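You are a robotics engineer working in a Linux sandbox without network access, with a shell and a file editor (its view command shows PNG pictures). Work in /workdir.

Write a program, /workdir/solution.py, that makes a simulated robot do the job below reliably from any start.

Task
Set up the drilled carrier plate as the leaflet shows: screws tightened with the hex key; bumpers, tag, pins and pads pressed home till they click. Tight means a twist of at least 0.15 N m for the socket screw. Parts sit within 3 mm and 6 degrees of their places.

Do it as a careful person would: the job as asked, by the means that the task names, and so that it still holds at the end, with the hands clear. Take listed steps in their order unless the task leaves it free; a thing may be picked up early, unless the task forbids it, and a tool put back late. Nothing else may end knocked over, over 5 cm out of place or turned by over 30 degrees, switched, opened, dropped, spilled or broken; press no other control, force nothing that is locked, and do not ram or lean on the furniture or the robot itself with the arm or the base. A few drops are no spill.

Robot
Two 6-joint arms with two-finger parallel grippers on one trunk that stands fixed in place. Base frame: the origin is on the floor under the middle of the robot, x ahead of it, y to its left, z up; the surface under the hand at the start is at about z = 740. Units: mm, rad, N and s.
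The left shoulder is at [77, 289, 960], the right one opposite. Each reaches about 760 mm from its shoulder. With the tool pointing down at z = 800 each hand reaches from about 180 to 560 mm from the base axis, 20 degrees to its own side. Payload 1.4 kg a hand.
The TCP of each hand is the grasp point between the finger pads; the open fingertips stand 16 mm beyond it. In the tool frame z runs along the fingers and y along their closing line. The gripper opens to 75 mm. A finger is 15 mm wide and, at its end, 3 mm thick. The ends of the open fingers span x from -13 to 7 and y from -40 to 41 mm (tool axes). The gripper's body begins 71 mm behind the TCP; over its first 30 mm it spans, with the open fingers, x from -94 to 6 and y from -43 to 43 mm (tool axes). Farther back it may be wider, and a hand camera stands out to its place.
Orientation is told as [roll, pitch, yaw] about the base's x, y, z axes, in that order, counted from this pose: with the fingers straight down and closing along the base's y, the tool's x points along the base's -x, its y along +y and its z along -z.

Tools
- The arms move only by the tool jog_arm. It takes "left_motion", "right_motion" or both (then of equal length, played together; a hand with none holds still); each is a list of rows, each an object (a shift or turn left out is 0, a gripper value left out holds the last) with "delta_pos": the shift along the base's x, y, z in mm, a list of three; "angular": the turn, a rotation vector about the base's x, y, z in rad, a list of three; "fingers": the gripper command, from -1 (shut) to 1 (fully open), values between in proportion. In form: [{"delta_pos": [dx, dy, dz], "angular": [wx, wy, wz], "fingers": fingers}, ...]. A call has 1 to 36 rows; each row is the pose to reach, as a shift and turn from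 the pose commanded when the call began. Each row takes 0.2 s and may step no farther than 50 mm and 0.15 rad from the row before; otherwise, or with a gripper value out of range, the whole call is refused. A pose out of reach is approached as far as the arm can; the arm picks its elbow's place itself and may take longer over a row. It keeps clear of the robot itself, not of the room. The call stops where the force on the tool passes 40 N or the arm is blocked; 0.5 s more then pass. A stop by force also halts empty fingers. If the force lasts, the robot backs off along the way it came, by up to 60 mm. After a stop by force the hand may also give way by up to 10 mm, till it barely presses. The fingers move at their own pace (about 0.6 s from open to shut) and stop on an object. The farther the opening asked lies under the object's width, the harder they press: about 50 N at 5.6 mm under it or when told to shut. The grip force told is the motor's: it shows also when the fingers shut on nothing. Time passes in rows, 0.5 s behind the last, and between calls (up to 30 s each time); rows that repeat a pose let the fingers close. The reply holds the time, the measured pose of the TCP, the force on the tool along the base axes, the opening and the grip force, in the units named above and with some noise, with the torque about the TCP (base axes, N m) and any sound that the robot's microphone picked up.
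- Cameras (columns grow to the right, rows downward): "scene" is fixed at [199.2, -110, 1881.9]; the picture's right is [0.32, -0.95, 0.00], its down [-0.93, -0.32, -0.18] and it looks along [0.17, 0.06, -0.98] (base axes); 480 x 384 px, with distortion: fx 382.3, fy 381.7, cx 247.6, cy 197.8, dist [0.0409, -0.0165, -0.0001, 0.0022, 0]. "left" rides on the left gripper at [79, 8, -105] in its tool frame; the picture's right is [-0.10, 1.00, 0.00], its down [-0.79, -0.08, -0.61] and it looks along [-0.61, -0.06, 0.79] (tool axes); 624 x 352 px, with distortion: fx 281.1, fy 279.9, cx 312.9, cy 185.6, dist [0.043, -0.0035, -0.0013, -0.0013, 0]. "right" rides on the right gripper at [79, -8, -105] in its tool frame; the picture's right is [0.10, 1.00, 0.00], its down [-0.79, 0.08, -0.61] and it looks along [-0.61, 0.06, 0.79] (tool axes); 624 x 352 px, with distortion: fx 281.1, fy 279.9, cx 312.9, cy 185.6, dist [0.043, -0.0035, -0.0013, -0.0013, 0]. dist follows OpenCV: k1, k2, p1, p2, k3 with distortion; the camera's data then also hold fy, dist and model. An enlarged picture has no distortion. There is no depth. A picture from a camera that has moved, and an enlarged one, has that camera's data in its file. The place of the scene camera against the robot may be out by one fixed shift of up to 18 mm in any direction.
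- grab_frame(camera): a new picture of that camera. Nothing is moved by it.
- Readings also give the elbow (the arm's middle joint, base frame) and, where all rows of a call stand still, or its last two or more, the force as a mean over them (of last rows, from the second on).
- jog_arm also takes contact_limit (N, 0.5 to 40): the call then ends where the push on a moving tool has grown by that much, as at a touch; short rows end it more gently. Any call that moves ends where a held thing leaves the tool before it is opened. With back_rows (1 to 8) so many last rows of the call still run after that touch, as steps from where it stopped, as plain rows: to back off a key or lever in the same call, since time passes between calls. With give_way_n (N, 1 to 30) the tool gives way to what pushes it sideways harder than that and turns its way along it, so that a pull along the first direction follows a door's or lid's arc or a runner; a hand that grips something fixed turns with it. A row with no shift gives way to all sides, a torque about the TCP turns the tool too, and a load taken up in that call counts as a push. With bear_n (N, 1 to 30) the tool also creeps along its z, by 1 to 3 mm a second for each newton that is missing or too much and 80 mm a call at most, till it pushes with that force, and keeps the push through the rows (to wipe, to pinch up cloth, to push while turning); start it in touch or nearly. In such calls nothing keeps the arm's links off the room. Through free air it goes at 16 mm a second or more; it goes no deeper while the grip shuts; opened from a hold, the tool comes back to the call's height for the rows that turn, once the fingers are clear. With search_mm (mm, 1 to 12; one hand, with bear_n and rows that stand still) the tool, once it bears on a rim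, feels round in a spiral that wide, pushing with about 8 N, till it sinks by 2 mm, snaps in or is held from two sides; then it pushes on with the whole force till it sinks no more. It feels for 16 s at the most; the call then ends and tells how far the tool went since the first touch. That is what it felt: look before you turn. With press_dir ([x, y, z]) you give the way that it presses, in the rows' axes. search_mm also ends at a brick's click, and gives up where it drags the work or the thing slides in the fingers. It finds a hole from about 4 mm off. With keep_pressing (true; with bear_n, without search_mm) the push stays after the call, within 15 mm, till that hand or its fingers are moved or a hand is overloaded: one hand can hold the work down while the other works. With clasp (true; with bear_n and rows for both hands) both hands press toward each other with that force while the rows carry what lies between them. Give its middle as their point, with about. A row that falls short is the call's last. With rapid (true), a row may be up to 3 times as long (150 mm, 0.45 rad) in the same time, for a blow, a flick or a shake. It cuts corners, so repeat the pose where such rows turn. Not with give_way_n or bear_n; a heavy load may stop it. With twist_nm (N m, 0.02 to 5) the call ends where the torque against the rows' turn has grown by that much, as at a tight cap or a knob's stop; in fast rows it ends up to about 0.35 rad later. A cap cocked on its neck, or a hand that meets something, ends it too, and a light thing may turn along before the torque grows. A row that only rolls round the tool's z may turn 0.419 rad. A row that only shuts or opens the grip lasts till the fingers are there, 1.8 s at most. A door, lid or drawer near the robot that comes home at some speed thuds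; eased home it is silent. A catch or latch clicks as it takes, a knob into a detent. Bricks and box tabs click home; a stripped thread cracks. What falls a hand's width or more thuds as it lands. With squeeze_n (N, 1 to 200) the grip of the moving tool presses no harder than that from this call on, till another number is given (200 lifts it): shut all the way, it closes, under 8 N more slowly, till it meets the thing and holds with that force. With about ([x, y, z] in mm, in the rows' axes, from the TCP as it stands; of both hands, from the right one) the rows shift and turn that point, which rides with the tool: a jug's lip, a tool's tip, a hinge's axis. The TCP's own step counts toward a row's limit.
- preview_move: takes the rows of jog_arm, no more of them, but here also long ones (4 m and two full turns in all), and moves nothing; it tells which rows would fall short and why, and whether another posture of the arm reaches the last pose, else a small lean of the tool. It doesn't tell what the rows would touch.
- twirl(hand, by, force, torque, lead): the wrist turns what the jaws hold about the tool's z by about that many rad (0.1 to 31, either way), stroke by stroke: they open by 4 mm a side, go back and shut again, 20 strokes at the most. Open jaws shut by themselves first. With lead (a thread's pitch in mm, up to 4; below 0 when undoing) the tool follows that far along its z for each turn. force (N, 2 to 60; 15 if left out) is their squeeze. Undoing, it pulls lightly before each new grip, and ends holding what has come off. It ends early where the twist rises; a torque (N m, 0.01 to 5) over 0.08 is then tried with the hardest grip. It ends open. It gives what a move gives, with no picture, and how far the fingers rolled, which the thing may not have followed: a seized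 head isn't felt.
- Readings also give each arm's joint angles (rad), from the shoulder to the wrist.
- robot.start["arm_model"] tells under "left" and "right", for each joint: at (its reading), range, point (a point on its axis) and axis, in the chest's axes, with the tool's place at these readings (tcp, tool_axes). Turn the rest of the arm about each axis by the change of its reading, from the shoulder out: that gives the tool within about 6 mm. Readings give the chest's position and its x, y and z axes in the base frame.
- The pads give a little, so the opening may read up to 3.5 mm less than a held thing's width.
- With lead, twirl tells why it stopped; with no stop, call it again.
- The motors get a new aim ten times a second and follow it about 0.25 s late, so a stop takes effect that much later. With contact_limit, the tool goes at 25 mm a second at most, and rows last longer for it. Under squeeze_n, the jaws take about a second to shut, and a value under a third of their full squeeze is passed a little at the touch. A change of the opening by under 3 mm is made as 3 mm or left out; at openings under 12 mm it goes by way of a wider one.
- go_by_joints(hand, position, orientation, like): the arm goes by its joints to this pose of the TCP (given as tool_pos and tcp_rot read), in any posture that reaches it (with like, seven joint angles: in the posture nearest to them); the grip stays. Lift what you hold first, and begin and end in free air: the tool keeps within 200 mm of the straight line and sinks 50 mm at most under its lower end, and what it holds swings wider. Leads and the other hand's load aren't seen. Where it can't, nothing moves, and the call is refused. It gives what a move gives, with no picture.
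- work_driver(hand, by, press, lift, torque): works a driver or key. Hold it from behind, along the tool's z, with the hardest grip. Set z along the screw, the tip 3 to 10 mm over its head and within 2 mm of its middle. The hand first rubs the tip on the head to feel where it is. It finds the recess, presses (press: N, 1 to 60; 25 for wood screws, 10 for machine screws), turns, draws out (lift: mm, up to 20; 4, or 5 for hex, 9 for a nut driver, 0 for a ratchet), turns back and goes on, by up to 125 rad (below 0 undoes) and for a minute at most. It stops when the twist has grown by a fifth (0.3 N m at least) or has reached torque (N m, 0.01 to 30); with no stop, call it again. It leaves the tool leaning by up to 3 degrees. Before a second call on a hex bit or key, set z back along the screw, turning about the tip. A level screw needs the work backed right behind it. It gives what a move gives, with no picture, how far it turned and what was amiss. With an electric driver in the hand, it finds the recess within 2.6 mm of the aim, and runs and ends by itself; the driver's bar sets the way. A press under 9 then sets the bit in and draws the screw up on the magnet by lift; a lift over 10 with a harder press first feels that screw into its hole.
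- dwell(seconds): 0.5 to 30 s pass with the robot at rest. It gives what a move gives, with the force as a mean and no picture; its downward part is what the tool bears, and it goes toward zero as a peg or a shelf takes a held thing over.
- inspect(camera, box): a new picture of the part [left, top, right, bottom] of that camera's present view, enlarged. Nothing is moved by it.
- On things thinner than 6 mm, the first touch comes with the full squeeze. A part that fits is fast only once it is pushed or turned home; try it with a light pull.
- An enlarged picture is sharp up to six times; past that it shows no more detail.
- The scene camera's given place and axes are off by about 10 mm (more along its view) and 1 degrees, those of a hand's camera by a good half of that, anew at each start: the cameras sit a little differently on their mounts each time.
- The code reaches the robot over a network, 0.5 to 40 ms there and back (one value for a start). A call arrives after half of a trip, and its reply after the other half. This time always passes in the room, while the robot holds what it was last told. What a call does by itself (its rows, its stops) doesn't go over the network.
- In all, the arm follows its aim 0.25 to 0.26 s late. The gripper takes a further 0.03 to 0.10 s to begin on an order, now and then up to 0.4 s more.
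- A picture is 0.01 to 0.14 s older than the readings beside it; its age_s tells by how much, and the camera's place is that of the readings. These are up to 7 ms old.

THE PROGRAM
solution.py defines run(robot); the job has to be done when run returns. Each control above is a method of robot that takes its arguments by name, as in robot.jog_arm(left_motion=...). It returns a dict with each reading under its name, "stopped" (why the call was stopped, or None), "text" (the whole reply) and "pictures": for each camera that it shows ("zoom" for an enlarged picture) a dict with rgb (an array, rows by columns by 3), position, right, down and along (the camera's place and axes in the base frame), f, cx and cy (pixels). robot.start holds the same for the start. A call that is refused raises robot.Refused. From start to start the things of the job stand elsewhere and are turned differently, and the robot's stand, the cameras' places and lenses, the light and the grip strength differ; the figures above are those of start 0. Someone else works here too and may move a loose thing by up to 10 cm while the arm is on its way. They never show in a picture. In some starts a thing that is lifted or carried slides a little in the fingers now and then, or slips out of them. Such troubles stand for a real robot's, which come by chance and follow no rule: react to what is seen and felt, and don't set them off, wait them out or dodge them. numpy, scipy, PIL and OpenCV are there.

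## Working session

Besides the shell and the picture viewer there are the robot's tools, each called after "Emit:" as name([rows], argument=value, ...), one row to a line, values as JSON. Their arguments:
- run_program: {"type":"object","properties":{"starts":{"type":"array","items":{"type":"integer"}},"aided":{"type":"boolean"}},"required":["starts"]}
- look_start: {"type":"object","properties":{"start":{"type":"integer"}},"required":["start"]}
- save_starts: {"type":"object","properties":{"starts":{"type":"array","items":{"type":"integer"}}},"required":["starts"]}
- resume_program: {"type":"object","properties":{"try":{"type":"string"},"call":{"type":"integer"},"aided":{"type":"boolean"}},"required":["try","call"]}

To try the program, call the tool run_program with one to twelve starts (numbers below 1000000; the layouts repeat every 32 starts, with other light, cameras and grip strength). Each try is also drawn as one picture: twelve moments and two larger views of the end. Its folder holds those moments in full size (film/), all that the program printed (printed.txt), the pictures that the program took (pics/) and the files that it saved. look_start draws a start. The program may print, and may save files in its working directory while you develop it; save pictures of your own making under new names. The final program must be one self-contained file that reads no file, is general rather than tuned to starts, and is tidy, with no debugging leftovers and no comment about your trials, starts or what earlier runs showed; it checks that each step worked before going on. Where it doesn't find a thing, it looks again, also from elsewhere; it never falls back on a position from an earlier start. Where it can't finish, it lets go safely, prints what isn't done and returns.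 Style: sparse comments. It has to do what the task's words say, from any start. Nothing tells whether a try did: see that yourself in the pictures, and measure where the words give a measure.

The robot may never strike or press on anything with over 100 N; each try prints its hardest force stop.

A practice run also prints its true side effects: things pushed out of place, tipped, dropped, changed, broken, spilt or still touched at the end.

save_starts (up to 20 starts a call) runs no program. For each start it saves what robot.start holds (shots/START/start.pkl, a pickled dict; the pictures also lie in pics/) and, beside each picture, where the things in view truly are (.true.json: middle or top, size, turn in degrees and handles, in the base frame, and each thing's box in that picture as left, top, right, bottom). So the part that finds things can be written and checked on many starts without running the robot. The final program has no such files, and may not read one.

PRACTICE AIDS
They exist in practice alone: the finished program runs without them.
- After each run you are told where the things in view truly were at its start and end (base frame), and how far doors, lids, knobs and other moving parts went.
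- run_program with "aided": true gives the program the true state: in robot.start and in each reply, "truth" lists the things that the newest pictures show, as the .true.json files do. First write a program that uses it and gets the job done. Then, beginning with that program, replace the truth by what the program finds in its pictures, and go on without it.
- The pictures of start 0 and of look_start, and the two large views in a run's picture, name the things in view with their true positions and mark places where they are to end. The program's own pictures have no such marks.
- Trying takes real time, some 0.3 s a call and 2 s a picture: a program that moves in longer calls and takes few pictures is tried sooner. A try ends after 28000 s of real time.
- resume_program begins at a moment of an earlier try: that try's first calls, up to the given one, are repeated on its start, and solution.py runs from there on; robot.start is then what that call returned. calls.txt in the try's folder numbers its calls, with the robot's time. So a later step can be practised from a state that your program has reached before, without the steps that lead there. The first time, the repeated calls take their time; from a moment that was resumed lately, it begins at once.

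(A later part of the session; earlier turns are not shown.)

```bash
cd /workdir; cat src/d_arm.py; cat src/l_job.py
```

```text
# ---------------------------------------------------------------- arms

class Trouble(Exception):
    """A step did not work."""


class Stopped(Trouble):
    """A move ended early."""


BASES = {'left': np.array([60.0, 300, 960]), 'right': np.array([60.0, -300, 960])}
UPPER_ARM, FOREARM, FOREARM_RISE = 264.0, np.hypot(245, 60), np.arctan2(60, 245)
JOINT_LOW = np.array([-2.0, -1.536, -1.12, -3.107, -1.536, -2.06])
JOINT_HIGH = np.array([2.0, 2.059, 1.483, -0.035, 1.536, 2.06])
JOINT_AXES = (2, 1, 1, 1, 0, 2)
STIFFNESS = np.array([80.0, 80, 80, 10, 10, 10])
PLAY = np.array([2.2, 0, 0, 0, 1.5, 1.3]) / 1000
FRICTION_LAG = np.array([1.9, 6, 4.5, 4.5, 4.5, 4]) / 1000 + PLAY
MOST_LAG, MOST_INWARD = 0.36, 1.07
GIVE = np.array([1, 0.75, 0.6, 4.9, 5, 5]) / 1000
SAG = np.array([1.05, 2.5, 6, 4]) / 1000
LINK_MASSES = ((1.47, (0, 0, 132)), (0.98, (122, 0, 54)), (0.47, (0, 0, -55)), (0.4, (0, 0, -5)), (0.6, (0, 0, -80)))
FLANGE = frame(DOWN, (-44, 0, -166.3))
# Doubt of the reading errors: joint offsets, flex under gravity, twist of the base, twist of the tool.
ERROR_DOUBT = np.r_[[0.04] * 6, 0.0005, 0.0015, 0.002, 0.003, 5, 5, 6, 0.012, 0.012, 0.002, 1.5, 1.5, 2.5, 0.01, 0.01, 0.01]


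def links(q):
    frames = [frame(rz(q[0]))]
    for R, p in ((ry(q[1]), (20, 0, 0)), (ry(q[2]), (0, 0, 264)), (ry(q[3]), (245, 0, 60)), (rx(q[4]), (0, 0, -74)),
                 (rz(q[5]), (0, 0, 0))):
        frames.append(frames[-1] @ frame(R, p))
    return frames


def forward(q):
    return links(q)[-1] @ FLANGE


def backward(M):
    """Joint angles for one tool pose or a stack of them, counted from the arm's base."""
    x, z = M[..., :3, 0], M[..., :3, 2]
    w = M[..., :3, 3] - 166.3 * z - 44 * x
    yaw = np.arctan2(w[..., 1], w[..., 0])
    out = np.stack([np.cos(yaw), np.sin(yaw), 0 * yaw], -1)
    side = np.arcsin(np.clip(z[..., 1] * out[..., 0] - z[..., 0] * out[..., 1], -1, 1))
    tilt = np.arctan2((z * out).sum(-1), -z[..., 2])
    r, h = np.hypot(w[..., 0], w[..., 1]) - 20 - 74 * np.sin(tilt), w[..., 2] + 74 * np.cos(tilt)
    d = np.hypot(r, h)
    shoulder = np.pi / 2 - np.arctan2(h, r) - np.arccos(np.clip((UPPER_ARM ** 2 + d * d - FOREARM ** 2) / (2 * UPPER_ARM * d), -1, 1))
    elbow = np.pi / 2 + FOREARM_RISE - np.arccos(np.clip((UPPER_ARM ** 2 + FOREARM ** 2 - d * d) / (2 * UPPER_ARM * FOREARM), -1, 1))
    ahead = out * np.cos(tilt)[..., None] + EZ * np.sin(tilt)[..., None]
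    roll = np.arctan2(-(M[..., :3, 1] * ahead).sum(-1), -(x * ahead).sum(-1))
    return np.stack([yaw, shoulder, elbow, -tilt - shoulder - elbow, side, roll], -1)


def joint_slack(q):
    return np.minimum(q - JOINT_LOW, JOINT_HIGH - q).min(-1)


def joint_torques(q, point, force, torque=(0, 0, 0), upto=6):
    return np.array([(np.cross(point - F[:3, 3], force) / 1000 + torque) @ F[:3, a] * (j < upto)
                     for j, (F, a) in enumerate(zip(links(q), JOINT_AXES))])


def gravity_torques(q):
    frames = links(q)
    moment, mass, torques = np.zeros(3), 0.0, []
    for j in range(5, 0, -1):
        m, p = LINK_MASSES[j - 1]
        moment, mass = moment + m * apply(frames[j], p), mass + m
        lever, axis = moment - mass * frames[j][:3, 3], frames[j][:3, JOINT_AXES[j]]
        torques.append(9.81e-3 * (lever[0] * axis[1] - lever[1] * axis[0]))
    return np.array(torques[:0:-1])


def between(A, B, s):
    return frame(rot(s * rotvec(B[:3, :3] @ A[:3, :3].T)) @ A[:3, :3], (1 - s) * A[:3, 3] + s * B[:3, 3])


def gap(A, B):
    return norm(A[:3, 3] - B[:3, 3]), norm(rotvec(A[:3, :3] @ B[:3, :3].T))


class Link:
    """The robot, with its latest readings."""

    def __init__(self, robot):
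        self.robot, self.reply, self.heard = robot, robot.start, ''

    def call(self, name, **arguments):
        try:
            reply = getattr(self.robot, name)(**arguments)
        except self.robot.Refused as refusal:
            raise Trouble(f'{name} was refused: {refusal}')
        if 'left_tool_pos' in reply:
            self.reply = reply
        self.heard += ' '.join(re.findall('heard:.*', reply['text'].lower()))
        return reply


class Arm:
    """One arm. Poses are true ones in the base frame; joint angles are as the motors read them."""

    def __init__(self, link, name):
        self.link, self.name, self.base = link, name, BASES[name]
        self.mirror = np.array([1, np.sign(self.base[1]), 1])
        self.sent = self.reading()
        self.first = View(link.reply['pictures'][name])
        self.eye = self.mount = inv(self.sent) @ self.first.told
        self.errors, self.local = np.zeros(len(ERROR_DOUBT)), np.eye(4)
        self.goal = self.motors = self.links = self.command = backward(shift(-self.base) @ self.sent)
        self.side, self.drift, self.skew, self.sightings = np.zeros(6), np.zeros(6), np.zeros(3), []
        self.held = self.grip = self.span = self.wood = None
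        self.adrift = False

    def reading(self):
        reply = self.link.reply
        return frame(Rotation.from_euler('xyz', reply[self.name + '_tcp_rot']).as_matrix() @ DOWN, reply[self.name + '_tool_pos'])

    def track(self, reading):
        self.motors = backward(shift(-self.base) @ reading)
        self.links = np.clip(self.links, self.motors - PLAY, self.motors + PLAY)

    def joints(self):
        """Where the links stand, allowing for the play and the give of the gears."""
        return self.links - GIVE * STIFFNESS * (self.command - self.motors)

    def width(self):
        return self.link.reply[self.name + '_grip_width']

    def has_lost(self):
        return self.held is not None and self.width() < max(self.span - 9, 3)

    def hand(self):
        return make_hand(round(self.width() * 2) / 2)

    def model(self, q, errors, torques=None):
        flex = (SAG + errors[6:10]) * (gravity_torques(q) if torques is None else torques)
        return shift(self.base) @ twist(errors[10:16]) @ forward(q + errors[:6] + np.r_[0, flex, 0]) @ twist(errors[16:])

    def pose(self, q=None):
        return self.local @ self.model(self.joints() if q is None else q, self.errors)

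    def rough(self, M):
        """Joint angles for a pose or a stack of poses, leaving out the flex."""
        root = self.local @ shift(self.base) @ twist(self.errors[10:16])
        return backward(inv(root) @ M @ inv(twist(self.errors[16:]))) - self.errors[:6]

    def slack(self, M):
        """How far the joints are from their limits, and the arm from the robot's body, in these poses."""
        q = self.rough(M)
        return np.minimum(joint_slack(q), 2 * (MOST_INWARD + self.mirror[1] * q[..., 0]))

    def solve(self, M):
        q = rough = self.rough(M)
        for _ in range(2):
            q = rough - np.r_[0, (SAG + self.errors[6:10]) * gravity_torques(q), 0]
        return q

    def aimed(self, radius, z, bearing, tilt, roll=0.0):
        return frame(rz(bearing) @ ry(-tilt) @ rz(roll) @ DOWN, self.base * (1, 1, 0) + rz(bearing) @ (radius, 0, z))

    def play(self, joints, width=None, **options):
        for start in range(0, len(joints), 36):
            poses = [shift(self.base) @ forward(q) for q in joints[start:start + 36]]
            rows = [{'delta_pos': (M[:3, 3] - self.sent[:3, 3]).tolist(),
                     'angular': rotvec(M[:3, :3] @ self.sent[:3, :3].T).tolist()} for M in poses]
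            if width is not None:
                rows[0]['fingers'] = float(np.clip(width / 37.5 - 1, -1, 1))
            reply = self.link.call('jog_arm', **{self.name + '_motion': rows}, **options)
            short = re.search(r'out of reach.*?row (\d+)', reply['text'])
            done = joints[start:start + (int(short[1]) if short else 36)]
            self.rebase(done[-1])
            for q in done:
                self.links = np.where(abs(q - self.command) > 0.02, q, self.links)
            self.track(self.reading())
            if reply['stopped']:
                self.rebase(self.motors)
            if reply['stopped'] or short:
                self.goal, self.adrift = self.motors, True
                raise Stopped(reply['stopped'] or 'the arm fell short')

    def rebase(self, command):
        """Take these joint angles to be the ones that the robot is commanded to."""
        self.command, self.sent = command, shift(self.base) @ forward(command)

    def glide(self, path, step=35.0, turn=0.12, rest=1, width=None, **options):
        """Command the joints along a path, easing in and out."""
        path = np.array([self.command, *np.clip(path, JOINT_LOW + 0.015, JOINT_HIGH - 0.015)])
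        fine = np.vstack([path[:1]] + [np.linspace(a, b, int(abs(b - a).max() / 0.1) + 2)[1:] for a, b in zip(path, path[1:])])
        poses = [forward(q) for q in fine]
        cost = [max(d / step, a / turn, abs(j).max() / (1.5 * turn), 1e-6)
                for (d, a), j in zip(map(gap, poses, poses[1:]), np.diff(fine, axis=0))]
        along = np.r_[0, np.cumsum(cost)]
        pace = np.ones(1)
        while pace.sum() < along[-1]:
            count = np.arange(len(pace) + 1)
            pace = np.minimum(1, 0.4 * (1 + np.minimum(count, count[::-1])))
        marks = np.cumsum(pace) / pace.sum() * along[-1]
        rows = np.stack([np.interp(marks, along, column) for column in fine.T], 1)
        self.play([*rows, *[rows[-1]] * rest], width, **options)

    def load(self, q, weight):
        """The joint offsets that carry the held thing."""
        middle = apply(forward(q), apply(self.grip, self.held.shape.middle) if self.held else 14 * EZ)
        return joint_torques(q, middle, weight * EZ) * (1 / STIFFNESS + GIVE)

    def follow(self, path, learn=0.3, press=0.0, **options):
        """Go along a path of joint angles, making up for load and friction; part of the miss is learnt for the next move."""
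        rows, start, weight = [], self.joints(), self.held.kind.weight if self.held else 0
        self.drift = self.drift * np.exp(-norm(path[-1] - start) / 0.5)
        for before, q in zip([start, *path], path):
            self.side = np.clip(self.side + (q - before) / 0.002, -1, 1)
            rows.append(q + self.drift + self.side * FRICTION_LAG + self.load(q, weight - press))
        self.glide(rows, **options)
        self.goal = path[-1]
        note('land', self, start, learn, options)
        miss = np.clip(self.goal - self.joints(), -0.06, 0.06)
        if learn and (self.adrift or norm(self.goal - start) > 0.3):
            far = self.adrift or gap(forward(self.goal), forward(self.joints()))[0] > 6
            self.rebase(self.command - (0.9 if far else 0.4) * miss)
            self.adrift = False
        else:
            self.drift = self.drift + learn * miss

    def line(self, M, step=20.0, **options):
        start = self.pose(self.goal)
        distance, turn = gap(start, M)
        count = int(max(distance / 10, turn / 0.06)) + 1
        path = [self.solve(between(start, M, (i + 1) / count)) for i in range(count)]
        if joint_slack(np.array(path)).min() < 0:
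            raise Trouble('a straight move leaves the reach of the arm')
        self.follow(path, step=step, **options)

    def settle(self, M, tolerance=0.5, point=(0, 0, 0), tries=6):
        """Trim the command until this point of the tool stands where pose M puts it."""
        for _ in range(tries):
            miss = (apply(self.pose(), point) - apply(M, point)) * (1, 1, 0.6)
            if norm(miss) < tolerance and gap(self.pose(), M)[1] < 0.012 * max(1, 2 * tolerance):
                break
            self.follow([self.solve(M)], 0.4, step=10)

    def bear(self, M, force, point, torque=(0, 0, 0), step=15.0):
        """Aim at pose M and add the joint offsets that make this point of the tool push with the force."""
        self.goal = self.solve(M)
        push = joint_torques(self.goal, apply(forward(self.goal), point), force, np.array(torque)) * (1 / STIFFNESS + GIVE)
        push *= min(1, MOST_LAG / max(abs(push).max(), 1e-9))
        self.side = np.clip(self.side + (self.goal + push - self.joints()) / 0.002, -1, 1)
        self.glide([self.goal + self.drift + self.side * FRICTION_LAG + push], step=step, turn=0.08, rest=2)

    def fingers(self, width, squeeze=200):
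        self.play([self.command], width, squeeze_n=squeeze)

    def look(self, points=None, least=104):
        """A picture, enlarged to the given points of the room if any."""
        if points is None:
            view = View(self.link.call('grab_frame', camera=self.name)['pictures'][self.name])
        else:
            seen = apply(inv(self.pose() @ self.eye), points)
            seen = np.c_[(seen[:, :2] / np.maximum(seen[:, 2:], 10)).clip(-1.3, 1.3), np.ones(len(seen))]
            uv = cv2.projectPoints(seen, np.zeros(3), np.zeros(3), *self.first.lens)[0][:, 0].clip(0, self.first.size)
            size = self.first.size * min(1, max(least / self.first.size[0], (np.ptp(uv, axis=0) / self.first.size).max()))
            corner = ((uv.min(0) + uv.max(0) - size) / 2).clip(0, self.first.size - size)
            view = View(self.link.call('inspect', camera=self.name, box=[int(v) for v in (*corner, *(corner + size))])['pictures']['zoom'])
        self.track(shift(-self.skew) @ view.told @ inv(self.mount))
        view.joints, view.motors, view.reading, view.arm, view.hand = self.joints(), self.motors, self.reading(), self, self.hand()
        self.place(view)
        return view

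    def place(self, view):
        view.tool = self.pose(view.joints)
        view.pose = view.tool @ self.eye

    def find_fingers(self):
        """Measure where the camera sits on the gripper, from the fingers in its picture."""
        self.link.call('dwell', seconds=0.5)
        view, hand = self.look(), self.hand()
        self.mount = inv(self.reading()) @ view.told
        rough = max((fit(hand, shift(self.mount[:3, 2] * d), [(view, self.mount)], [5, 5, 5, 0.01, 0.01, 0.01], self.mount)
                     for d in (-12, 0, 12)), key=lambda f: f.score)
        if rough.score < 0.65:
            return False
        self.eye = inv(rough.pose) @ self.mount
        shots = [(self.look(apply(self.pose(), box(-5, 5, y - 8, y + 8, -28, 22))), self.mount) for y in (-40, 40)]
        fine = fit(hand, rough.pose, shots + [(view, self.mount)], [1.5, 1.5, 1.5, 0.008, 0.008, 0.008], search=False)
        self.eye = inv(fine.pose) @ self.mount
        return fine.score > 0.62

    def match_readings(self, views):
        """The poses told with the pictures and with the readings differ by a fixed shift; measure it."""
        A = np.vstack([np.c_[np.eye(3), view.reading[:3, :3]] for view in views] + [0.1 * np.eye(3, 6)])
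        x = np.linalg.lstsq(A, np.concatenate([(view.told - view.reading)[:3, 3] for view in views] + [np.zeros(3)]), rcond=None)[0]
        self.skew, self.mount = x[:3], frame(self.mount[:3, :3], x[3:])
        for view in views:
            view.joints = view.joints + backward(shift(-self.base - self.skew) @ view.told @ inv(self.mount)) - view.motors
            self.place(view)

    def viewing(self, spot, R, distance, ray=(0, -0.25, 1)):
        """The tool pose of orientation R from which the camera sees the spot along this ray."""
        camera = frame(R) @ self.eye
        return frame(R, spot - camera[:3, 3] - distance * camera[:3, :3] @ unit(ray))

    def add_sighting(self, view, found, pivot):
        doubt = 3 * found.cov + np.diag(np.square([0.4, 0.4, 0.4, 0.003, 0.003, 0.003]))
        self.sightings.append((view.joints, gravity_torques(view.joints), inv(view.pose) @ found.pose @ pivot, inv(pivot),
                               np.linalg.inv(np.linalg.cholesky(doubt))))

    def misfit(self, errors, plate):
        misses = []
        for q, torques, seen, pivot, weight in self.sightings:
            D = pivot @ inv(plate) @ self.model(q, errors, torques) @ self.eye @ seen
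            miss = weight @ np.r_[D[:3, 3], (D - D.T)[(2, 0, 1), (1, 2, 0)] / 2]
            misses.append(miss / (1 + miss @ miss / 30) ** 0.25 if len(self.sightings) > 3 else miss)
        return np.concatenate(misses + [errors / ERROR_DOUBT])


def calibrate(arms, plate, fixed=False):
    """Fit the arms' reading errors, and unless fixed the plate's place, to all sightings of the plate."""
    count = len(ERROR_DOUBT)

    def moved(x):
        return plate if fixed else plate @ frame(rz(x[-1]), (x[-3], x[-2], 0))

    def misfit(x):
        return np.concatenate([arm.misfit(x[i * count:(i + 1) * count], moved(x)) for i, arm in enumerate(arms)] + [x[-3:] / 50])

    scale = np.r_[np.tile(ERROR_DOUBT, len(arms)), 10, 10, 0.03]
    x = least_squares(misfit, np.r_[np.concatenate([arm.errors for arm in arms]), 0, 0, 0], x_scale=scale, max_nfev=5).x
    for i, arm in enumerate(arms):
        arm.errors, arm.local = x[i * count:(i + 1) * count], np.eye(4)
    return moved(x)


# ---------------------------------------------------------------- the job

class Job(Screwer):
    def loose(self, *kinds):
        return [thing for thing in self.world.all(*kinds) if not thing.home]

    def search(self, spot):
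        """Look again round the spot, and farther afield if need be, till every loose thing is accounted for."""
        world, views = self.world, []
        spot = np.r_[spot[:2], world.floor(spot[None])[0] + 10]
        for _ in range(3):
            views += self.look_at(spot, views)
        for thing in self.loose(KEY, *PARTS):
            if norm(thing.middle() - spot) < 160 and all(arm.held is not thing for arm in self.arms):
                fills = [colour_fill(world, view, thing.kind, thing.pose) for view in views if world.coverage(view, thing.middle()[None])[0]]
                if fills and max(fills) < 0.3:
                    world.things.remove(thing)
        world.find_missing(views)
        note('search', spot, [kind.name for kind in world.missing()], [(t.kind.name, t.middle(), t.fill) for t in self.loose(KEY, *PARTS) if norm(t.middle() - spot) < 160])
        if world.missing() or not all(thing.sure for thing in self.loose(KEY, *PARTS) if norm(thing.middle() - spot) < 160):
            self.stock_take(views)

    def find_again(self, thing):
        if all(arm.held is not thing for arm in self.arms):
            self.world.things.remove(thing)
            self.search(thing.middle())

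    def find_plate_again(self):
        world, views = self.world, []
        for _ in range(3):
            views += self.look_at(world.plate[:3, 3], views)
        found = find_plate(views)
        if found:
            moved = level(found.pose, PLATE_TOP) @ inv(world.plate)
            world.plate = moved @ world.plate
            for thing in world.all(*PARTS):
                thing.pose = moved @ thing.pose if thing.home else thing.pose
        world.things = [thing for thing in world.things if thing.kind is not BLOCK] + (world.find_fixture(views, BLOCK) or world.all(BLOCK))

    def recover(self, trouble):
        """Get the hands clear after a mishap and find out where things now are."""
        self.link.call('dwell', seconds=0.7)
        lost, spot = getattr(trouble, 'thing', None), None
        for arm in self.arms:
            if arm.has_lost():
                lost, arm.held.pose, arm.held = arm.held, arm.pose() @ arm.grip, None
            if not arm.held and self.link.reply[arm.name + '_finger_force'] > 3:
                arm.fingers(min(75, arm.width() + 10))
            if isinstance(trouble, Stopped) and not is_parked(arm):
                spot = arm.pose()[:3, 3]
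        for arm in sorted(self.arms, key=lambda arm: arm.held is not None):
            self.park(arm)
        for arm in self.arms:
            if arm.held and isinstance(trouble, Balked):
                self.put_aside(arm)
        if lost:
            spot = lost.middle()
            self.world.things.remove(lost)
            self.world.ghosts.append(lost)
            for seat in itertools.chain(*self.steps):
                seat.thing = None if seat.thing is lost else seat.thing
        if isinstance(trouble, Astray):
            self.find_plate_again()
        if spot is not None:
            self.search(spot)

    def persist(self, action, *arguments, tries=5):
        for _ in range(tries):
            try:
                action(*arguments)
                return True
            except (Trouble, ValueError, IndexError) as trouble:
                print(f'{trouble}')
                note('trouble', trouble)
                with contextlib.suppress(Trouble):
                    self.recover(trouble)
        for arm in self.arms:
            if arm.held:
                self.put_aside(arm)
        return False

    def put_aside(self, arm):
        """Lay down what the hand holds."""
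        thing, room = arm.held, Room(self.world, arm.held)
        legs, poses = [Leg(arm, inv(arm.grip), arm.span, 0)], resting_poses(self.world, room, thing.kind, thing.kind.lies)
        for overshoot in (0, -2, -5, -12):
            options = [option for pose in poses for option in setdowns(room, thing.kind, pose, legs, overshoot)]
            if options:
                tool = min(options, key=lambda option: option[0] + 0.03 * option[2][2, 3])[2]
                with contextlib.suppress(Trouble):
                    self.set_down(arm, shift(0, 0, -overshoot) @ tool @ arm.grip, tool)
                    thing.pose = shift(0, 0, overshoot) @ thing.pose
                return

    def follow_route(self, thing, legs):
        """Carry the thing along its legs; False if it comes to sit in the fingers otherwise than planned."""
        for leg in legs:
            if leg.aloft:
                self.hand_over(thing, leg)
            elif leg.take is not None:
                if leg.before:
                    self.set_down(leg.before.arm, leg.leave @ inv(leg.before.grasp), leg.leave)
                self.pick(thing, leg)
            axis = np.outer((0, thing.kind.height), EZ)
            if norm(apply(leg.arm.grip, axis) - apply(inv(leg.grasp), axis), axis=1).max() > 3 + 0.03 * thing.kind.height:
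                return False
        return True

    def clear_way(self, seat):
        """Move off a loose thing that lies on this seat or leaves the hands no room there."""
        others = [thing for thing in self.loose(*PARTS) if thing.kind is not seat.kind]
        gaps = [thing.shape.distance(apply(inv(thing.pose) @ seat.pose, seat.kind.cloud)).min() for thing in others]
        nearest = min(gaps, default=99)
        if nearest < 2 or nearest < 45 and not pickups(self.arms, Room(self.world, *self.loose(seat.kind)), seat.kind, seat.pose):
            self.draw_near(others[int(np.argmin(gaps))], False)

    def fetch(self, seats):
        """Get a part for one of these seats into a hand that can fit it; returns the arm, the seat and the tool pose there."""
        kind = seats[0].kind
        if not self.loose(kind):
            self.stock_take([])
        for seat in seats:
            if not any(arm.held for arm in self.arms):
                self.clear_way(seat)
        for attempt in range(6):
            things = [arm.held for arm in self.arms if arm.held] or sorted(self.loose(kind), key=lambda thing: (
                -self.world.floor(thing.middle()[None])[0], min(norm(thing.middle() - base) for base in BASES.values())))
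            thing, route = next(((thing, route) for thing in things for route in [plan_route(self.world, self.arms, thing, seats)] if route), (None, None))
            if route:
                _, legs, seat, tool = route
                note('=====', seat.name, kind.name, [(l.arm.name, l.aloft, l.width, round(np.degrees(angle(l.take[:3, 2], -EZ)))) for l in legs if l.take is not None], 'lean', np.degrees(angle(tool[:3, 2], -EZ)), route[0], 't', self.link.reply['t'])
                if self.follow_route(thing, legs):
                    return legs[-1].arm, seat, tool
            elif any(arm.held for arm in self.arms):
                self.put_aside(self.arms[self.arms[0].held is None])
            elif not any(self.draw_near(thing, attempt % 2 == 0) for thing in things):
                break
        raise Trouble(f'no {kind.name} can be brought to its place')

    def draw_near(self, thing, rather_slide):
        """Move a thing that cannot be taken properly where it lies to a handier spot."""
        leg, slide = rough_pickup(self.world, self.arms, thing), None
        if thing.kind.height < 20 and thing.pose[2, 2] > 0.97 and (not leg or rather_slide and leg.cost > 3.5):
            slide = plan_drag(self.world, self.arms, thing)
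        if slide:
            self.drag(thing, *slide)
        elif leg:
            note('=====', 'rough', thing.kind.name, [(leg.arm.name, False, round(leg.width), round(np.degrees(angle(leg.take[:3, 2], -EZ))))], 'lean', 0, 99 + leg.cost, 't', self.link.reply['t'])
            self.pick(thing, leg)
            self.put_aside(leg.arm)
        if leg or slide:
            self.find_again(thing)
        return bool(leg or slide)

    def fit_one(self, seats):
        seat, arm = next((seat for seat in seats if seat.thing), None), None
        if not seat:
            arm, seat, tool = self.fetch(seats)
            self.enter(arm, seat, tool)
            self.press(arm, seat, tool)
        self.confirm(seat, arm)

    def return_key(self, stand):
        """Stand the key in its block again."""
        keys = [key for key in self.world.all(KEY) if all(arm.held is not key for arm in self.arms)]
        if not (keys and keys[0].pose[2, 2] > 0.98 and norm(apply(inv(stand.pose), keys[0].pose[:3, 3])) < 15):
            self.stand_key(self.fetch([stand])[0], stand)

    def use_key(self, stand, seats):
        """Tighten those of the screws that are not yet tight."""
        arm = next((arm for arm in self.arms if arm.held), None)
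        if not arm:
            keys = self.world.all(KEY)
            if not keys or keys[0].pose[2, 2] < 0.97:
                self.return_key(stand)
            arm = self.take_key(self.world.all(KEY)[0], seats)
        for seat in seats:
            if not seat.tight:
                self.tighten(arm, seat)

    def tighten_screws(self, seats):
        seats = [seat for seat in seats if seat.done and self.persist(self.run_down, seat, tries=3)]
        keys, blocks = self.world.all(KEY), self.world.all(BLOCK)
        if seats and keys and blocks:
            stand = KeyStand(self.world, keys[0])
            self.persist(self.use_key, stand, seats)
            if not self.persist(self.return_key, stand):
                print('Not done: the hex key is not back in its block.')

    def work(self):
        for step in self.steps:
            for kind in dict.fromkeys(seat.kind for seat in step):
                seats = [seat for seat in step if seat.kind is kind and not seat.done and (not seat.under or seat.under.done)]
                while seats:
                    if not self.persist(self.fit_one, seats):
                        seats.remove(next((seat for seat in seats if seat.thing), seats[0]))
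                    seats = [seat for seat in seats if not seat.done]
                    note('hook', 'seat', self)
            if step[0].kind is SCREW:
                self.tighten_screws(step)
                note('hook', 'screws', self)

    def run(self):
        try:
            self.survey()
        except Trouble as trouble:
            print(f'Nothing is done: {trouble}.')
            return
        self.steps = make_steps(self.world)
        note('hook', 'survey', self)
        self.work()
        for arm in self.arms:
            self.persist(self.park, arm, tries=2)
        undone = [f'{seat.kind.name} at {seat.name}' for seat in itertools.chain(*self.steps) if not seat.done or seat.kind is SCREW and not seat.tight]
        print('Not done: ' + ', '.join(undone) + '.' if undone else 'The plate is set up.')


def run(robot):
    Job(robot).run()
```

```bash
cd /workdir; cat src/h_moves.py src/i_hands.py
```

```text
# ---------------------------------------------------------------- moving about and looking round

# Rings of viewpoints round an arm's base: radius, height, outward tilt and bearings.
SWEEPS = (((290, 950, -0.28, (0.5, 0.05, -0.4, -0.85)), (430, 950, 0.12, (-0.8, -0.4, 0, 0.4))),
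          ((300, 935, -0.15, (0, -0.3, -0.6, -0.9)), (370, 990, 0.2, (-0.75, -0.5, -0.25))),
          ((360, 925, -0.05, (-0.3, -0.55, -0.8)), (310, 930, 0.1, (-0.7, -0.4, -0.1))))


def parked(arm):
    return arm.solve(arm.aimed(285, 1005, 0.6 * np.sign(arm.base[1]), 0.13))


def is_parked(arm):
    return abs(arm.goal - parked(arm)).max() < 0.1


def perch(arm, room, cloud, M, extra):
    """Poses that lead up from M until the hand is clear of everything, and then so many steps up and inward."""
    path = [M]
    while len(path) < 40:
        clear = room.lack(M[None], cloud, 3)[0] <= 0
        if clear and not extra:
            break
        extra -= clear
        inward = unit((arm.base - M[:3, 3]) * (1, 1, 0))
        for pull in range(8 * (clear or len(path) > 8), 60, 4):
            up = shift(10 * EZ + pull * inward) @ M
            if arm.slack(up) > 0.08 and room.lack(up[None], cloud)[0] <= max(0, room.lack(M[None], cloud)[0]):
                break
        else:
            break
        M = up
        path.append(M)
    return path


def hand_distance(tools, cloud, other):
    """How near the cloud comes, in any of these tool poses, to the other hand and what it holds."""
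    P = np.vstack([apply(inv(other.pose()) @ M, cloud[0][::3]) for M in tools])
    least = other.hand().distance(P * other.mirror).min()
    return min(least, other.held.shape.distance(apply(inv(other.grip), P)).min()) if other.held else least


def free_path(arm, room, cloud, start, end, other=None):
    """Joint angles for a way between two poses that keeps clear of the room, and of the other hand if given."""
    def clear(a, b):
        poses = np.array([arm.pose(q) for q in np.linspace(a, b, int(abs(a - b).max() / 0.05) + 3)])
        lack = room.lack(poses, cloud, 3)
        return lack.max() <= max(-8, lack[0], lack[-1]) and (not other or hand_distance(poses, cloud, other) >= apart)

    apart = other and min(25, 0.7 * hand_distance([start, end], cloud, other))
    for extra in (0,) if other else (2, 5, 9, 14):
        up, down = ([arm.solve(M) for M in perch(arm, room, cloud, pose, extra)] for pose in (start, end))
        middle = arm.solve(arm.aimed(300, 1000, (up[-1][0] + down[-1][0]) / 2, 0.1, (up[-1][5] + down[-1][5]) / -2))
        if clear(up[-1], down[-1]):
            return up[1:] + down[::-1]
        if extra > 2 and clear(up[-1], middle) and clear(middle, down[-1]):
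            return up[1:] + [middle] + down[::-1]
    rng = np.random.default_rng(0)
    for spread in np.linspace(0.1, 0.6, 80):
        middle = np.where(rng.random(6) < 0.5, up[-1], down[-1]) + spread * rng.standard_normal(6) * (0.6, 0.5, 0.5, 1, 1, 1)
        if joint_slack(middle) > 0.1 and clear(up[-1], middle) and clear(middle, down[-1]):
            return up[1:] + [middle] + down[::-1]
    raise Trouble('there is no free way for the arm')


class Worker:
    """Both arms, and what they know of the bench."""

    def __init__(self, robot):
        self.link = Link(robot)
        self.arms = [Arm(self.link, name) for name in BASES]
        self.world, self.rng = None, np.random.default_rng(0)

    def other(self, arm):
        return self.arms[arm is self.arms[0]]

    def travel(self, arm, M, width=None, alone=True):
        other = self.other(arm)
        if alone:
            self.park(other)
        arm.local = np.eye(4) if gap(arm.pose(arm.goal), M)[0] > 120 else arm.local
        cloud = hand_cloud(arm, max(arm.width(), width or 0), True)
        path = free_path(arm, Room(self.world, arm.held, other.held), cloud, arm.pose(arm.goal), M, None if is_parked(other) else other)
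        arm.follow(path, width=width, step=35 if arm.held else 42, rest=2)

    def park(self, arm):
        if not is_parked(arm):
            self.travel(arm, arm.pose(parked(arm)), alone=False)

    def calibration_poses(self, arm, plate):
        options = []
        for _ in range(400):
            spot = apply(plate, (0, self.rng.uniform(-90, 90), 0))
            tilt, side, roll = self.rng.uniform((-0.3, -0.3, -1.2), (0.7, 0.3, 1.2))
            M = arm.viewing(spot, rz(heading(spot - arm.base)) @ ry(-tilt) @ rx(side) @ rz(roll) @ DOWN, self.rng.uniform(250, 330))
            if (arm.slack(M) > 0.2 and 900 < M[2, 3] < 990 and 250 < M[0, 3] < plate[0, 3] + 30
                    and M[1, 3] * np.sign(arm.base[1]) > -130 and (M @ arm.eye)[0, 3] > 200):
                options.append(arm.rough(M))
        options = np.array(options).reshape(-1, 6)
        picks = [np.median(options, axis=0)]
        for _ in range(min(7, len(options))):
            picks.append(options[np.min([norm((options - q) * (1.5, 1, 1, 1, 1, 0.6), axis=1) for q in picks], axis=0).argmax()])
        return picks[1:]

    def sweep(self, arm):
        """Pictures from all over the arm's side, till the plate and the arm's own fingers are found; returns them and the plate's pose."""
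        views, sure = [], arm.find_fingers()
        for rings in SWEEPS:
            for radius, z, tilt, bearings in rings:
                for bearing in bearings:
                    arm.follow([arm.solve(arm.aimed(radius, z, bearing * np.sign(arm.base[1]), tilt))], rest=2, step=45)
                    sure = sure or arm.find_fingers()
                    views.append(arm.look())
            for view in views:
                arm.place(view)
            arm.wood, found = find_wood(views), find_plate(views)
            if found and sure:
                return views, level(found.pose, PLATE_TOP)
        arm.follow([parked(arm)])
        raise Trouble(f'the {arm.name} camera does not find the plate or its own fingers')

    def survey(self):
        """Look over the bench, calibrate on the plate, and find the things."""
        views = []
        for arm in self.arms:
            arm.follow([parked(arm)], rest=2, width=75)
        for arm in self.arms:
            own, plate = self.sweep(arm)
            poses = self.calibration_poses(arm, plate)
            while poses:
                arm.follow([poses.pop(int(np.argmin([abs(q - arm.goal).max() for q in poses])))], rest=2, step=45)
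                own.append(arm.look())
            arm.follow([parked(arm)], step=45)
            arm.match_readings(own)
            views += own
        self.world = World(learn_arms(self.arms, views), views)
        self.stock_take(views)

    def look_at(self, spot, earlier=(), enlarged=False):
        """Pictures of the spot from well above the things, from a side that the earlier views lack."""
        room, options = Room(self.world), []
        sides = [unit(view.pose[:3, 3] - spot) for view in earlier if norm(view.pose[:3, 3] - spot) < 330]
        for arm in self.arms:
            if arm.held is None:
                draws = self.rng.uniform((-0.6, -0.4, -1.6, 200, -0.4), (0.5, 0.4, 1.6, 380, 0.1), (300, 5))
                tools = np.array([arm.viewing(spot, rz(heading(spot - arm.base)) @ ry(-tilt) @ rx(side) @ rz(roll) @ DOWN, far, (0, up, 1))
                                  for tilt, side, roll, far, up in draws])
                good = (arm.slack(tools) > 0.2) & (tools[:, 2, 3] > 880) & (tools[:, 1, 3] * np.sign(arm.base[1]) > -130)
                good[good] = room.lack(tools[good], hand_cloud(arm, 75), 3) < -15
                for M, far in zip(tools[good], draws[good, 3]):
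                    side = unit((M @ arm.eye)[:3, 3] - spot)
                    cost = far / 150 - 2 * side[2] - 1.5 * min([0.6] + [angle(side, old) for old in sides]) + 0.25 * abs(arm.rough(M) - arm.goal).max()
                    options.append((cost, arm, M))
        if not options:
            return []
        _, arm, M = min(options, key=lambda option: option[0])
        self.travel(arm, M, 75)
        return [arm.look()] + [arm.look(spot + box(-50, 50, -50, 50, -10, 30)) for _ in range(enlarged)]

    def look_round(self, views, count):
        """More pictures, of the stretches of the bench that the views show least."""
        world, grid = self.world, self.world.grid(25)[1:, 1:].reshape(-1, 3) + 15 * EZ
        grid = grid[(grid[:, 0] > 190) & (np.min([norm((grid - base)[:, :2], axis=1) for base in BASES.values()], axis=0) < 760)]
        for thing in world.all(LEAFLET):
            at = apply(inv(thing.pose), grid)
            grid = grid[(at[:, 0] < -100) | (abs(at[:, 1]) > 230)]
        seen = sum((world.coverage(view, grid) for view in views), np.zeros(len(grid)))
        near = np.exp(-(norm(grid[:, None] - grid, axis=2) / 90) ** 2)
        for _ in range(count):
            i = np.argmax(near @ np.exp(-seen))
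            new = self.look_at(grid[i], views)
            seen += 0.3 * near[i] + sum(world.coverage(view, grid) for view in new)
            views += new

    def stock_take(self, views):
        """Find every thing, looking again where one is missing or unsure."""
        world = self.world
        self.look_round(views, 5)
        for attempt in range(3):
            world.find_missing(views)
            unsure = [thing for thing in world.things if not thing.sure]
            if attempt == 2 or not unsure and not world.missing():
                break
            for thing in sorted(unsure, key=lambda thing: thing.middle()[1])[:8]:
                views += self.look_at(thing.middle(), views, True)
                world.things.remove(thing)
            self.look_round(views, 5 if len(world.missing()) > len(unsure) else 0)
        for arm in self.arms:
            self.park(arm)
        return views


# ---------------------------------------------------------------- picking up, passing on and setting down

SQUEEZE = {BUMPER: 25, PAD: 25}


class Gone(Trouble):
    """A thing is not where it was thought to be."""

    def __init__(self, thing):
        super().__init__(f'the {thing.kind.name} is not where it was')
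        self.thing = thing


def widened(points, margin):
    return np.vstack([points + margin * e for e in (EX, -EX, EY, -EY)])


def around(thing, pose, margin):
    return widened(apply(pose, thing.kind.corners), margin)


def colour_fill(world, view, kind, pose):
    """From -1 to 1: how much of the thing's outline shows its colour."""
    middles, normals = kind.painted.skin
    facing = np.maximum(normals @ unit(apply(inv(pose), view.pose[:3, 3]) - kind.shape.middle), 0)
    votes = Evidence(world, [view], kind.colour, []).read(0, apply(pose, middles))
    return facing @ votes / (facing @ (votes != 0) + 0.1 * facing.sum())


class Handler(Worker):
    def opening(self, arm, room, tool, width):
        """The widest useful opening for which there is room."""
        for spare in (20, 14):
            if room.lack(tool[None], hand_cloud(arm, min(75, width + spare)), 1)[0] <= 0:
                return min(75, width + spare)
        return min(75, width + 9)

    def examine(self, arm, thing, doubt):
        """Measure a resting thing from close by; the arm's own height error is learnt with it."""
        view, spot = arm.look(around(thing, thing.pose, 6 + 2 * doubt)), thing.kind.painted.middle
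        old, upright = apply(thing.pose, spot), abs(thing.pose[2, 2]) > 0.98
        leaning = upright and thing.kind is KEY
        turns = [0.04 if leaning else 0.006] * 2 + [1e-3 if thing.kind.round and abs(thing.pose[2, 2]) > 0.999 else 0.03 * doubt]
        found = fit(thing.shape, thing.pose, [(view, view.pose)], [doubt, doubt, 0.5 * doubt, *turns], shift(old),
                    self.world.blockers(thing), colour=thing.kind.colour)
        fill, middle = colour_fill(self.world, view, thing.kind, found.pose), apply(found.pose, spot)
        note('view', view, 'examine', thing.kind.name, found.pose)
        note('examine', thing.kind.name, found.score, fill, found.count, middle - old, np.degrees(found.pose[:2, 2]))
        if found.score < 0.3 and fill < 0.6 or fill < -0.1:
            raise Gone(thing)
        turn = rotvec(found.pose @ inv(thing.pose)) * (leaning, leaning, 1)
        thing.pose = frame(rot(turn), (*middle[:2], old[2])) @ shift(-old) @ thing.pose
        arm.local, thing.sure = shift(0, 0, old[2] - middle[2]) @ arm.local, True

    def grip(self, arm, thing, leg, tool, opening):
        """Shut the fingers on the thing; the tool pose is the one that was aimed at."""
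        arm.fingers(0, SQUEEZE.get(thing.kind, 200))
        miss = untwist(inv(arm.pose()) @ tool)
        note('closed', arm.width(), leg.width, self.link.reply[arm.name + '_finger_force'], miss * (1, 1, 1, 57, 57, 57))
        least, most = (4, leg.width + 6) if leg.rough else (leg.width - (7 if thing.kind in SQUEEZE else 4), leg.width + 2.5)
        if not least < arm.width() < most:
            arm.fingers(opening)
            return False
        arm.held, arm.span = thing, arm.width() + 2 if leg.rough else leg.width
        arm.grip = twist(miss * (1, 0, 1, 0, 1, 0)) @ (inv(leg.grasp) if leg.rough else inv(tool) @ thing.pose)
        return True

    def let_go(self, arm, spare=8):
        arm.held = None
        arm.fingers(min(75, arm.span + spare))

    def take_hold(self, thing, leg):
        """Come down on a resting thing, looking on the way, and grip it; returns the pose just above."""
        arm, grasp = leg.arm, inv(thing.pose) @ leg.take
        opening = self.opening(arm, Room(self.world, thing), leg.take, leg.width)
        way = perch(arm, Room(self.world), hand_cloud(arm, opening), leg.take, 0)
        above = shift(way[min(2, len(way) - 1)][:3, 3] - leg.take[:3, 3])
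        self.travel(arm, way[-1], opening)
        self.examine(arm, thing, 3.0)
        arm.line(above @ thing.pose @ grasp, step=12)
        for aside in (0, 0, 1.5, -1.5):
            self.examine(arm, thing, 1.2)
            arm.settle(above @ thing.pose @ grasp @ shift(0, aside, 0), 0.4 * (opening - leg.width), (0, 0, 10), 4)
            arm.line(thing.pose @ grasp @ shift(0, aside, 0), step=10)
            if (arm.pose() - thing.pose @ grasp)[2, 3] < 5:
                arm.settle(thing.pose @ grasp, 0.8, (0, 0, 10), 4)
                note('miss', untwist(inv(thing.pose @ grasp) @ arm.pose()) * (1, 1, 1, 57, 57, 57))
                if self.grip(arm, thing, leg, thing.pose @ grasp, opening):
                    return above @ thing.pose @ grasp
            note('held up', (arm.pose() - thing.pose @ grasp)[2, 3])
            arm.line(above @ thing.pose @ grasp, step=10)
        raise Gone(thing)

    def pick(self, thing, leg):
        leg.arm.line(self.take_hold(thing, leg), step=10)
        self.check_grip(leg.arm)

    def fit_held(self, arm, views, doubt, others=()):
        """Measure how the thing sits in the fingers; it may have slid down in them, and rubber is squashed."""
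        thing, view = arm.held, views[-1]
        narrow = min(1, (arm.width() + 1.1) / arm.span) if thing.kind is BUMPER else 1
        middle = shift(apply(arm.grip, thing.shape.middle))
        squash = inv(arm.grip) @ middle @ np.diag([narrow ** -0.2, narrow, 1, 1]) @ inv(middle) @ arm.grip

        def fit_from(pose, doubt):
            sigma = np.array([1, 0.4, 1, 0.008, 0.003 if thing.kind is KEY else 0.04, 0.008]) * np.minimum(doubt, (9, 1.5, 9, 1.5, 9, 1.5))
            return fit(thing.kind.painted, pose, [(v, view.pose) for v in views], sigma, view.tool @ shift(0, 0, 8),
                       lambda view: [(view.hand, view.tool, 0.8), *others], colour=thing.kind.colour)

        start = view.tool @ arm.grip @ squash
        found = fit_from(start, doubt)
        if found.score < 0.58:
            slid = fit_from(max((fit_from(shift(0, 0, -drop) @ start, 3) for drop in (0, 6, 12, 18)), key=lambda f: f.score).pose, 1)
            note('slid', found.score, found.count, slid.score, slid.count)
            found = slid if slid.score > max(found.score + 0.05, 0.38) and slid.count > 0.6 * found.count else found
        grip = inv(view.tool) @ found.pose @ np.linalg.inv(squash)
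        note('held', thing.kind.name, found.score, found.count, untwist(shift(0, 0, -8) @ grip @ inv(arm.grip) @ shift(0, 0, 8)) * (1, 1, 1, 57, 57, 57))
        note('view', view, 'held', thing.kind.name, found.pose)
        if found.score > 0.33:
            arm.grip = twist(untwist(grip))
        return found.score > 0.33

    def find_tip(self, arm, view, doubt):
        """Measure how far the key's tip has swung about the handle."""
        pose = view.tool @ arm.grip
        handle = pose @ shift(KEY.painted.middle)

        def merit(found):
            uv = view.project(apply(inv(view.pose) @ found.pose, np.outer(np.arange(1, 11), EZ)))
            black = COLOURS['black'].take(tones(view.sample(uv[:, None]), view.arm.wood)).mean()
            return found.score * min(1, found.count / 25) - 0.3 * black - 0.02 * gap(found.pose, pose)[0] / doubt

        found = max((fit(KEY_TIP, handle @ frame(ry(0.04 * step)) @ inv(handle) @ pose, [(view, view.pose)],
                         [0.01, 0.01, 0.01, 0.012, 0.025, 0.01], handle, colour='bright') for step in range(-int(doubt ** 2), int(doubt ** 2) + 1)), key=merit)
        note('tip', found.score, found.count, merit(found), apply(inv(pose), found.pose[:3, 3]))
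        note('view', view, 'tip', 'hex key', found.pose)
        if merit(found) > 0.25:
            arm.grip = inv(view.tool) @ found.pose

    def check_grip(self, arm):
        if arm.has_lost():
            raise Trouble(f'the {arm.held.kind.name} slipped out')
        if not self.fit_held(arm, [arm.look(around(arm.held, arm.pose() @ arm.grip, 8))], 1.5):
            self.fit_held(arm, [arm.look(around(arm.held, shift(0, 0, -10) @ arm.pose() @ arm.grip, 25))], 2.5)

    def hand_over(self, thing, leg):
        giver, taker, opening = leg.before.arm, leg.arm, leg.width + 12
        self.travel(giver, leg.leave)
        self.check_grip(giver)
        thing.pose = giver.pose() @ giver.grip
        spin = inv(thing.pose) @ leg.take @ inv(leg.grasp)
        grasp = frame(rz(np.arctan2(spin[1, 0] - spin[0, 1], spin[0, 0] + spin[1, 1]) * thing.kind.round)) @ leg.grasp
        self.travel(taker, thing.pose @ grasp @ shift(0, 0, -45), opening, alone=False)
        for doubt, back in ((3.0, 18), (1.2, 0)):
            thing.pose = giver.pose() @ giver.grip
            view = taker.look(around(thing, thing.pose, 6 + 2 * doubt))
            found = fit(thing.shape, thing.pose, [(view, view.pose)], [doubt] * 3 + [0.01 * doubt] * 3, shift(thing.middle()),
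                        lambda view: [(view.hand, view.tool, 1), (giver.hand(), giver.pose(), 1.5)], colour=thing.kind.colour)
            note('view', view, 'offered', thing.kind.name, found.pose)
            note('offered', found.score, found.count, apply(found.pose, thing.shape.middle) - thing.middle(), 'apart', hand_distance([taker.pose()], hand_cloud(taker, opening), giver))
            if found.score > 0.3:
                taker.local = thing.pose @ inv(found.pose) @ taker.local
            taker.line(thing.pose @ grasp @ shift(0, 0, -back), step=10)
        thing.pose = giver.pose() @ giver.grip
        taker.settle(thing.pose @ grasp, 0.8, (0, 0, 10), 4)
        note('miss', untwist(inv(thing.pose @ grasp) @ taker.pose()) * (1, 1, 1, 57, 57, 57))
        note('view', taker.look(), 'meeting', thing.kind.name, thing.pose)
        gripped = self.grip(taker, thing, leg, thing.pose @ grasp, opening)
        if gripped:
            self.let_go(giver, 10)
        free = giver if gripped else taker
        free.line(free.pose(free.goal) @ shift(0, 0, -45), step=12)
        self.park(free)
        if not gripped:
            raise Trouble(f'the other hand missed the {thing.kind.name}')
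        self.check_grip(taker)

    def aim(self, arm, pose, tool, rise=0.0):
        """The tool pose, turned like the given one, that holds the part so far above the pose."""
        if arm.held.kind.round:
            spin = inv(pose) @ tool @ arm.grip
            pose = pose @ frame(rz(np.arctan2(spin[1, 0] - spin[0, 1], spin[0, 0] + spin[1, 1])))
        return shift(0, 0, rise) @ pose @ inv(arm.grip)

    def rise(self, arm, height=22):
        start = arm.pose(arm.goal)
        arm.line(perch(arm, Room(self.world, arm.held), hand_cloud(arm, arm.width(), True), start, 3)[:1 + round(height / 10)][-1], step=10)

    def drag(self, thing, arm, tool, move):
        """Slide the thing along with the shut fingertips."""
        start = thing.middle()
        self.travel(arm, shift(0, 0, 20) @ tool, 30)
        self.examine(arm, thing, 3.0)
        tool = shift(thing.middle() - start) @ tool
        arm.fingers(0)
        arm.line(shift(0, 0, 5) @ tool, step=8)
        arm.settle(shift(0, 0, 5) @ tool, 1.0, (0, 0, 16), 4)
        press = 4 if apply(tool, 16 * EZ)[2] > apply(thing.pose, thing.kind.corners)[:, 2].max() else 1
        arm.line(tool, step=5, learn=0, press=press)
        note('drag', thing.kind.name, arm.name, move, np.degrees(angle(tool[:3, 2], -EZ)), (arm.pose() - tool)[:3, 3])
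        arm.line(shift(move) @ tool, step=6, learn=0, press=press)
        note('dragged', (arm.pose() - tool)[:3, 3])
        thing.pose = shift((arm.pose() - tool)[:3, 3] * (1, 1, 0)) @ thing.pose
        arm.line(shift(0, 0, 25) @ arm.pose(), step=10, learn=0)

    def set_down(self, arm, pose, tool):
        thing = arm.held
        self.travel(arm, self.aim(arm, pose, tool, 20))
        self.check_grip(arm)
        pose = self.aim(arm, pose, tool) @ arm.grip
        arm.line(self.aim(arm, pose, tool, -3), step=5, learn=0)
        miss = untwist(inv(shift(pose[:3, 3])) @ arm.pose() @ arm.grip @ inv(frame(pose[:3, :3])))
        thing.pose = frame(rz(miss[5]) @ pose[:3, :3], pose[:3, 3] + miss[:3] * (1, 1, 0))
        self.let_go(arm)
        self.rise(arm)
```

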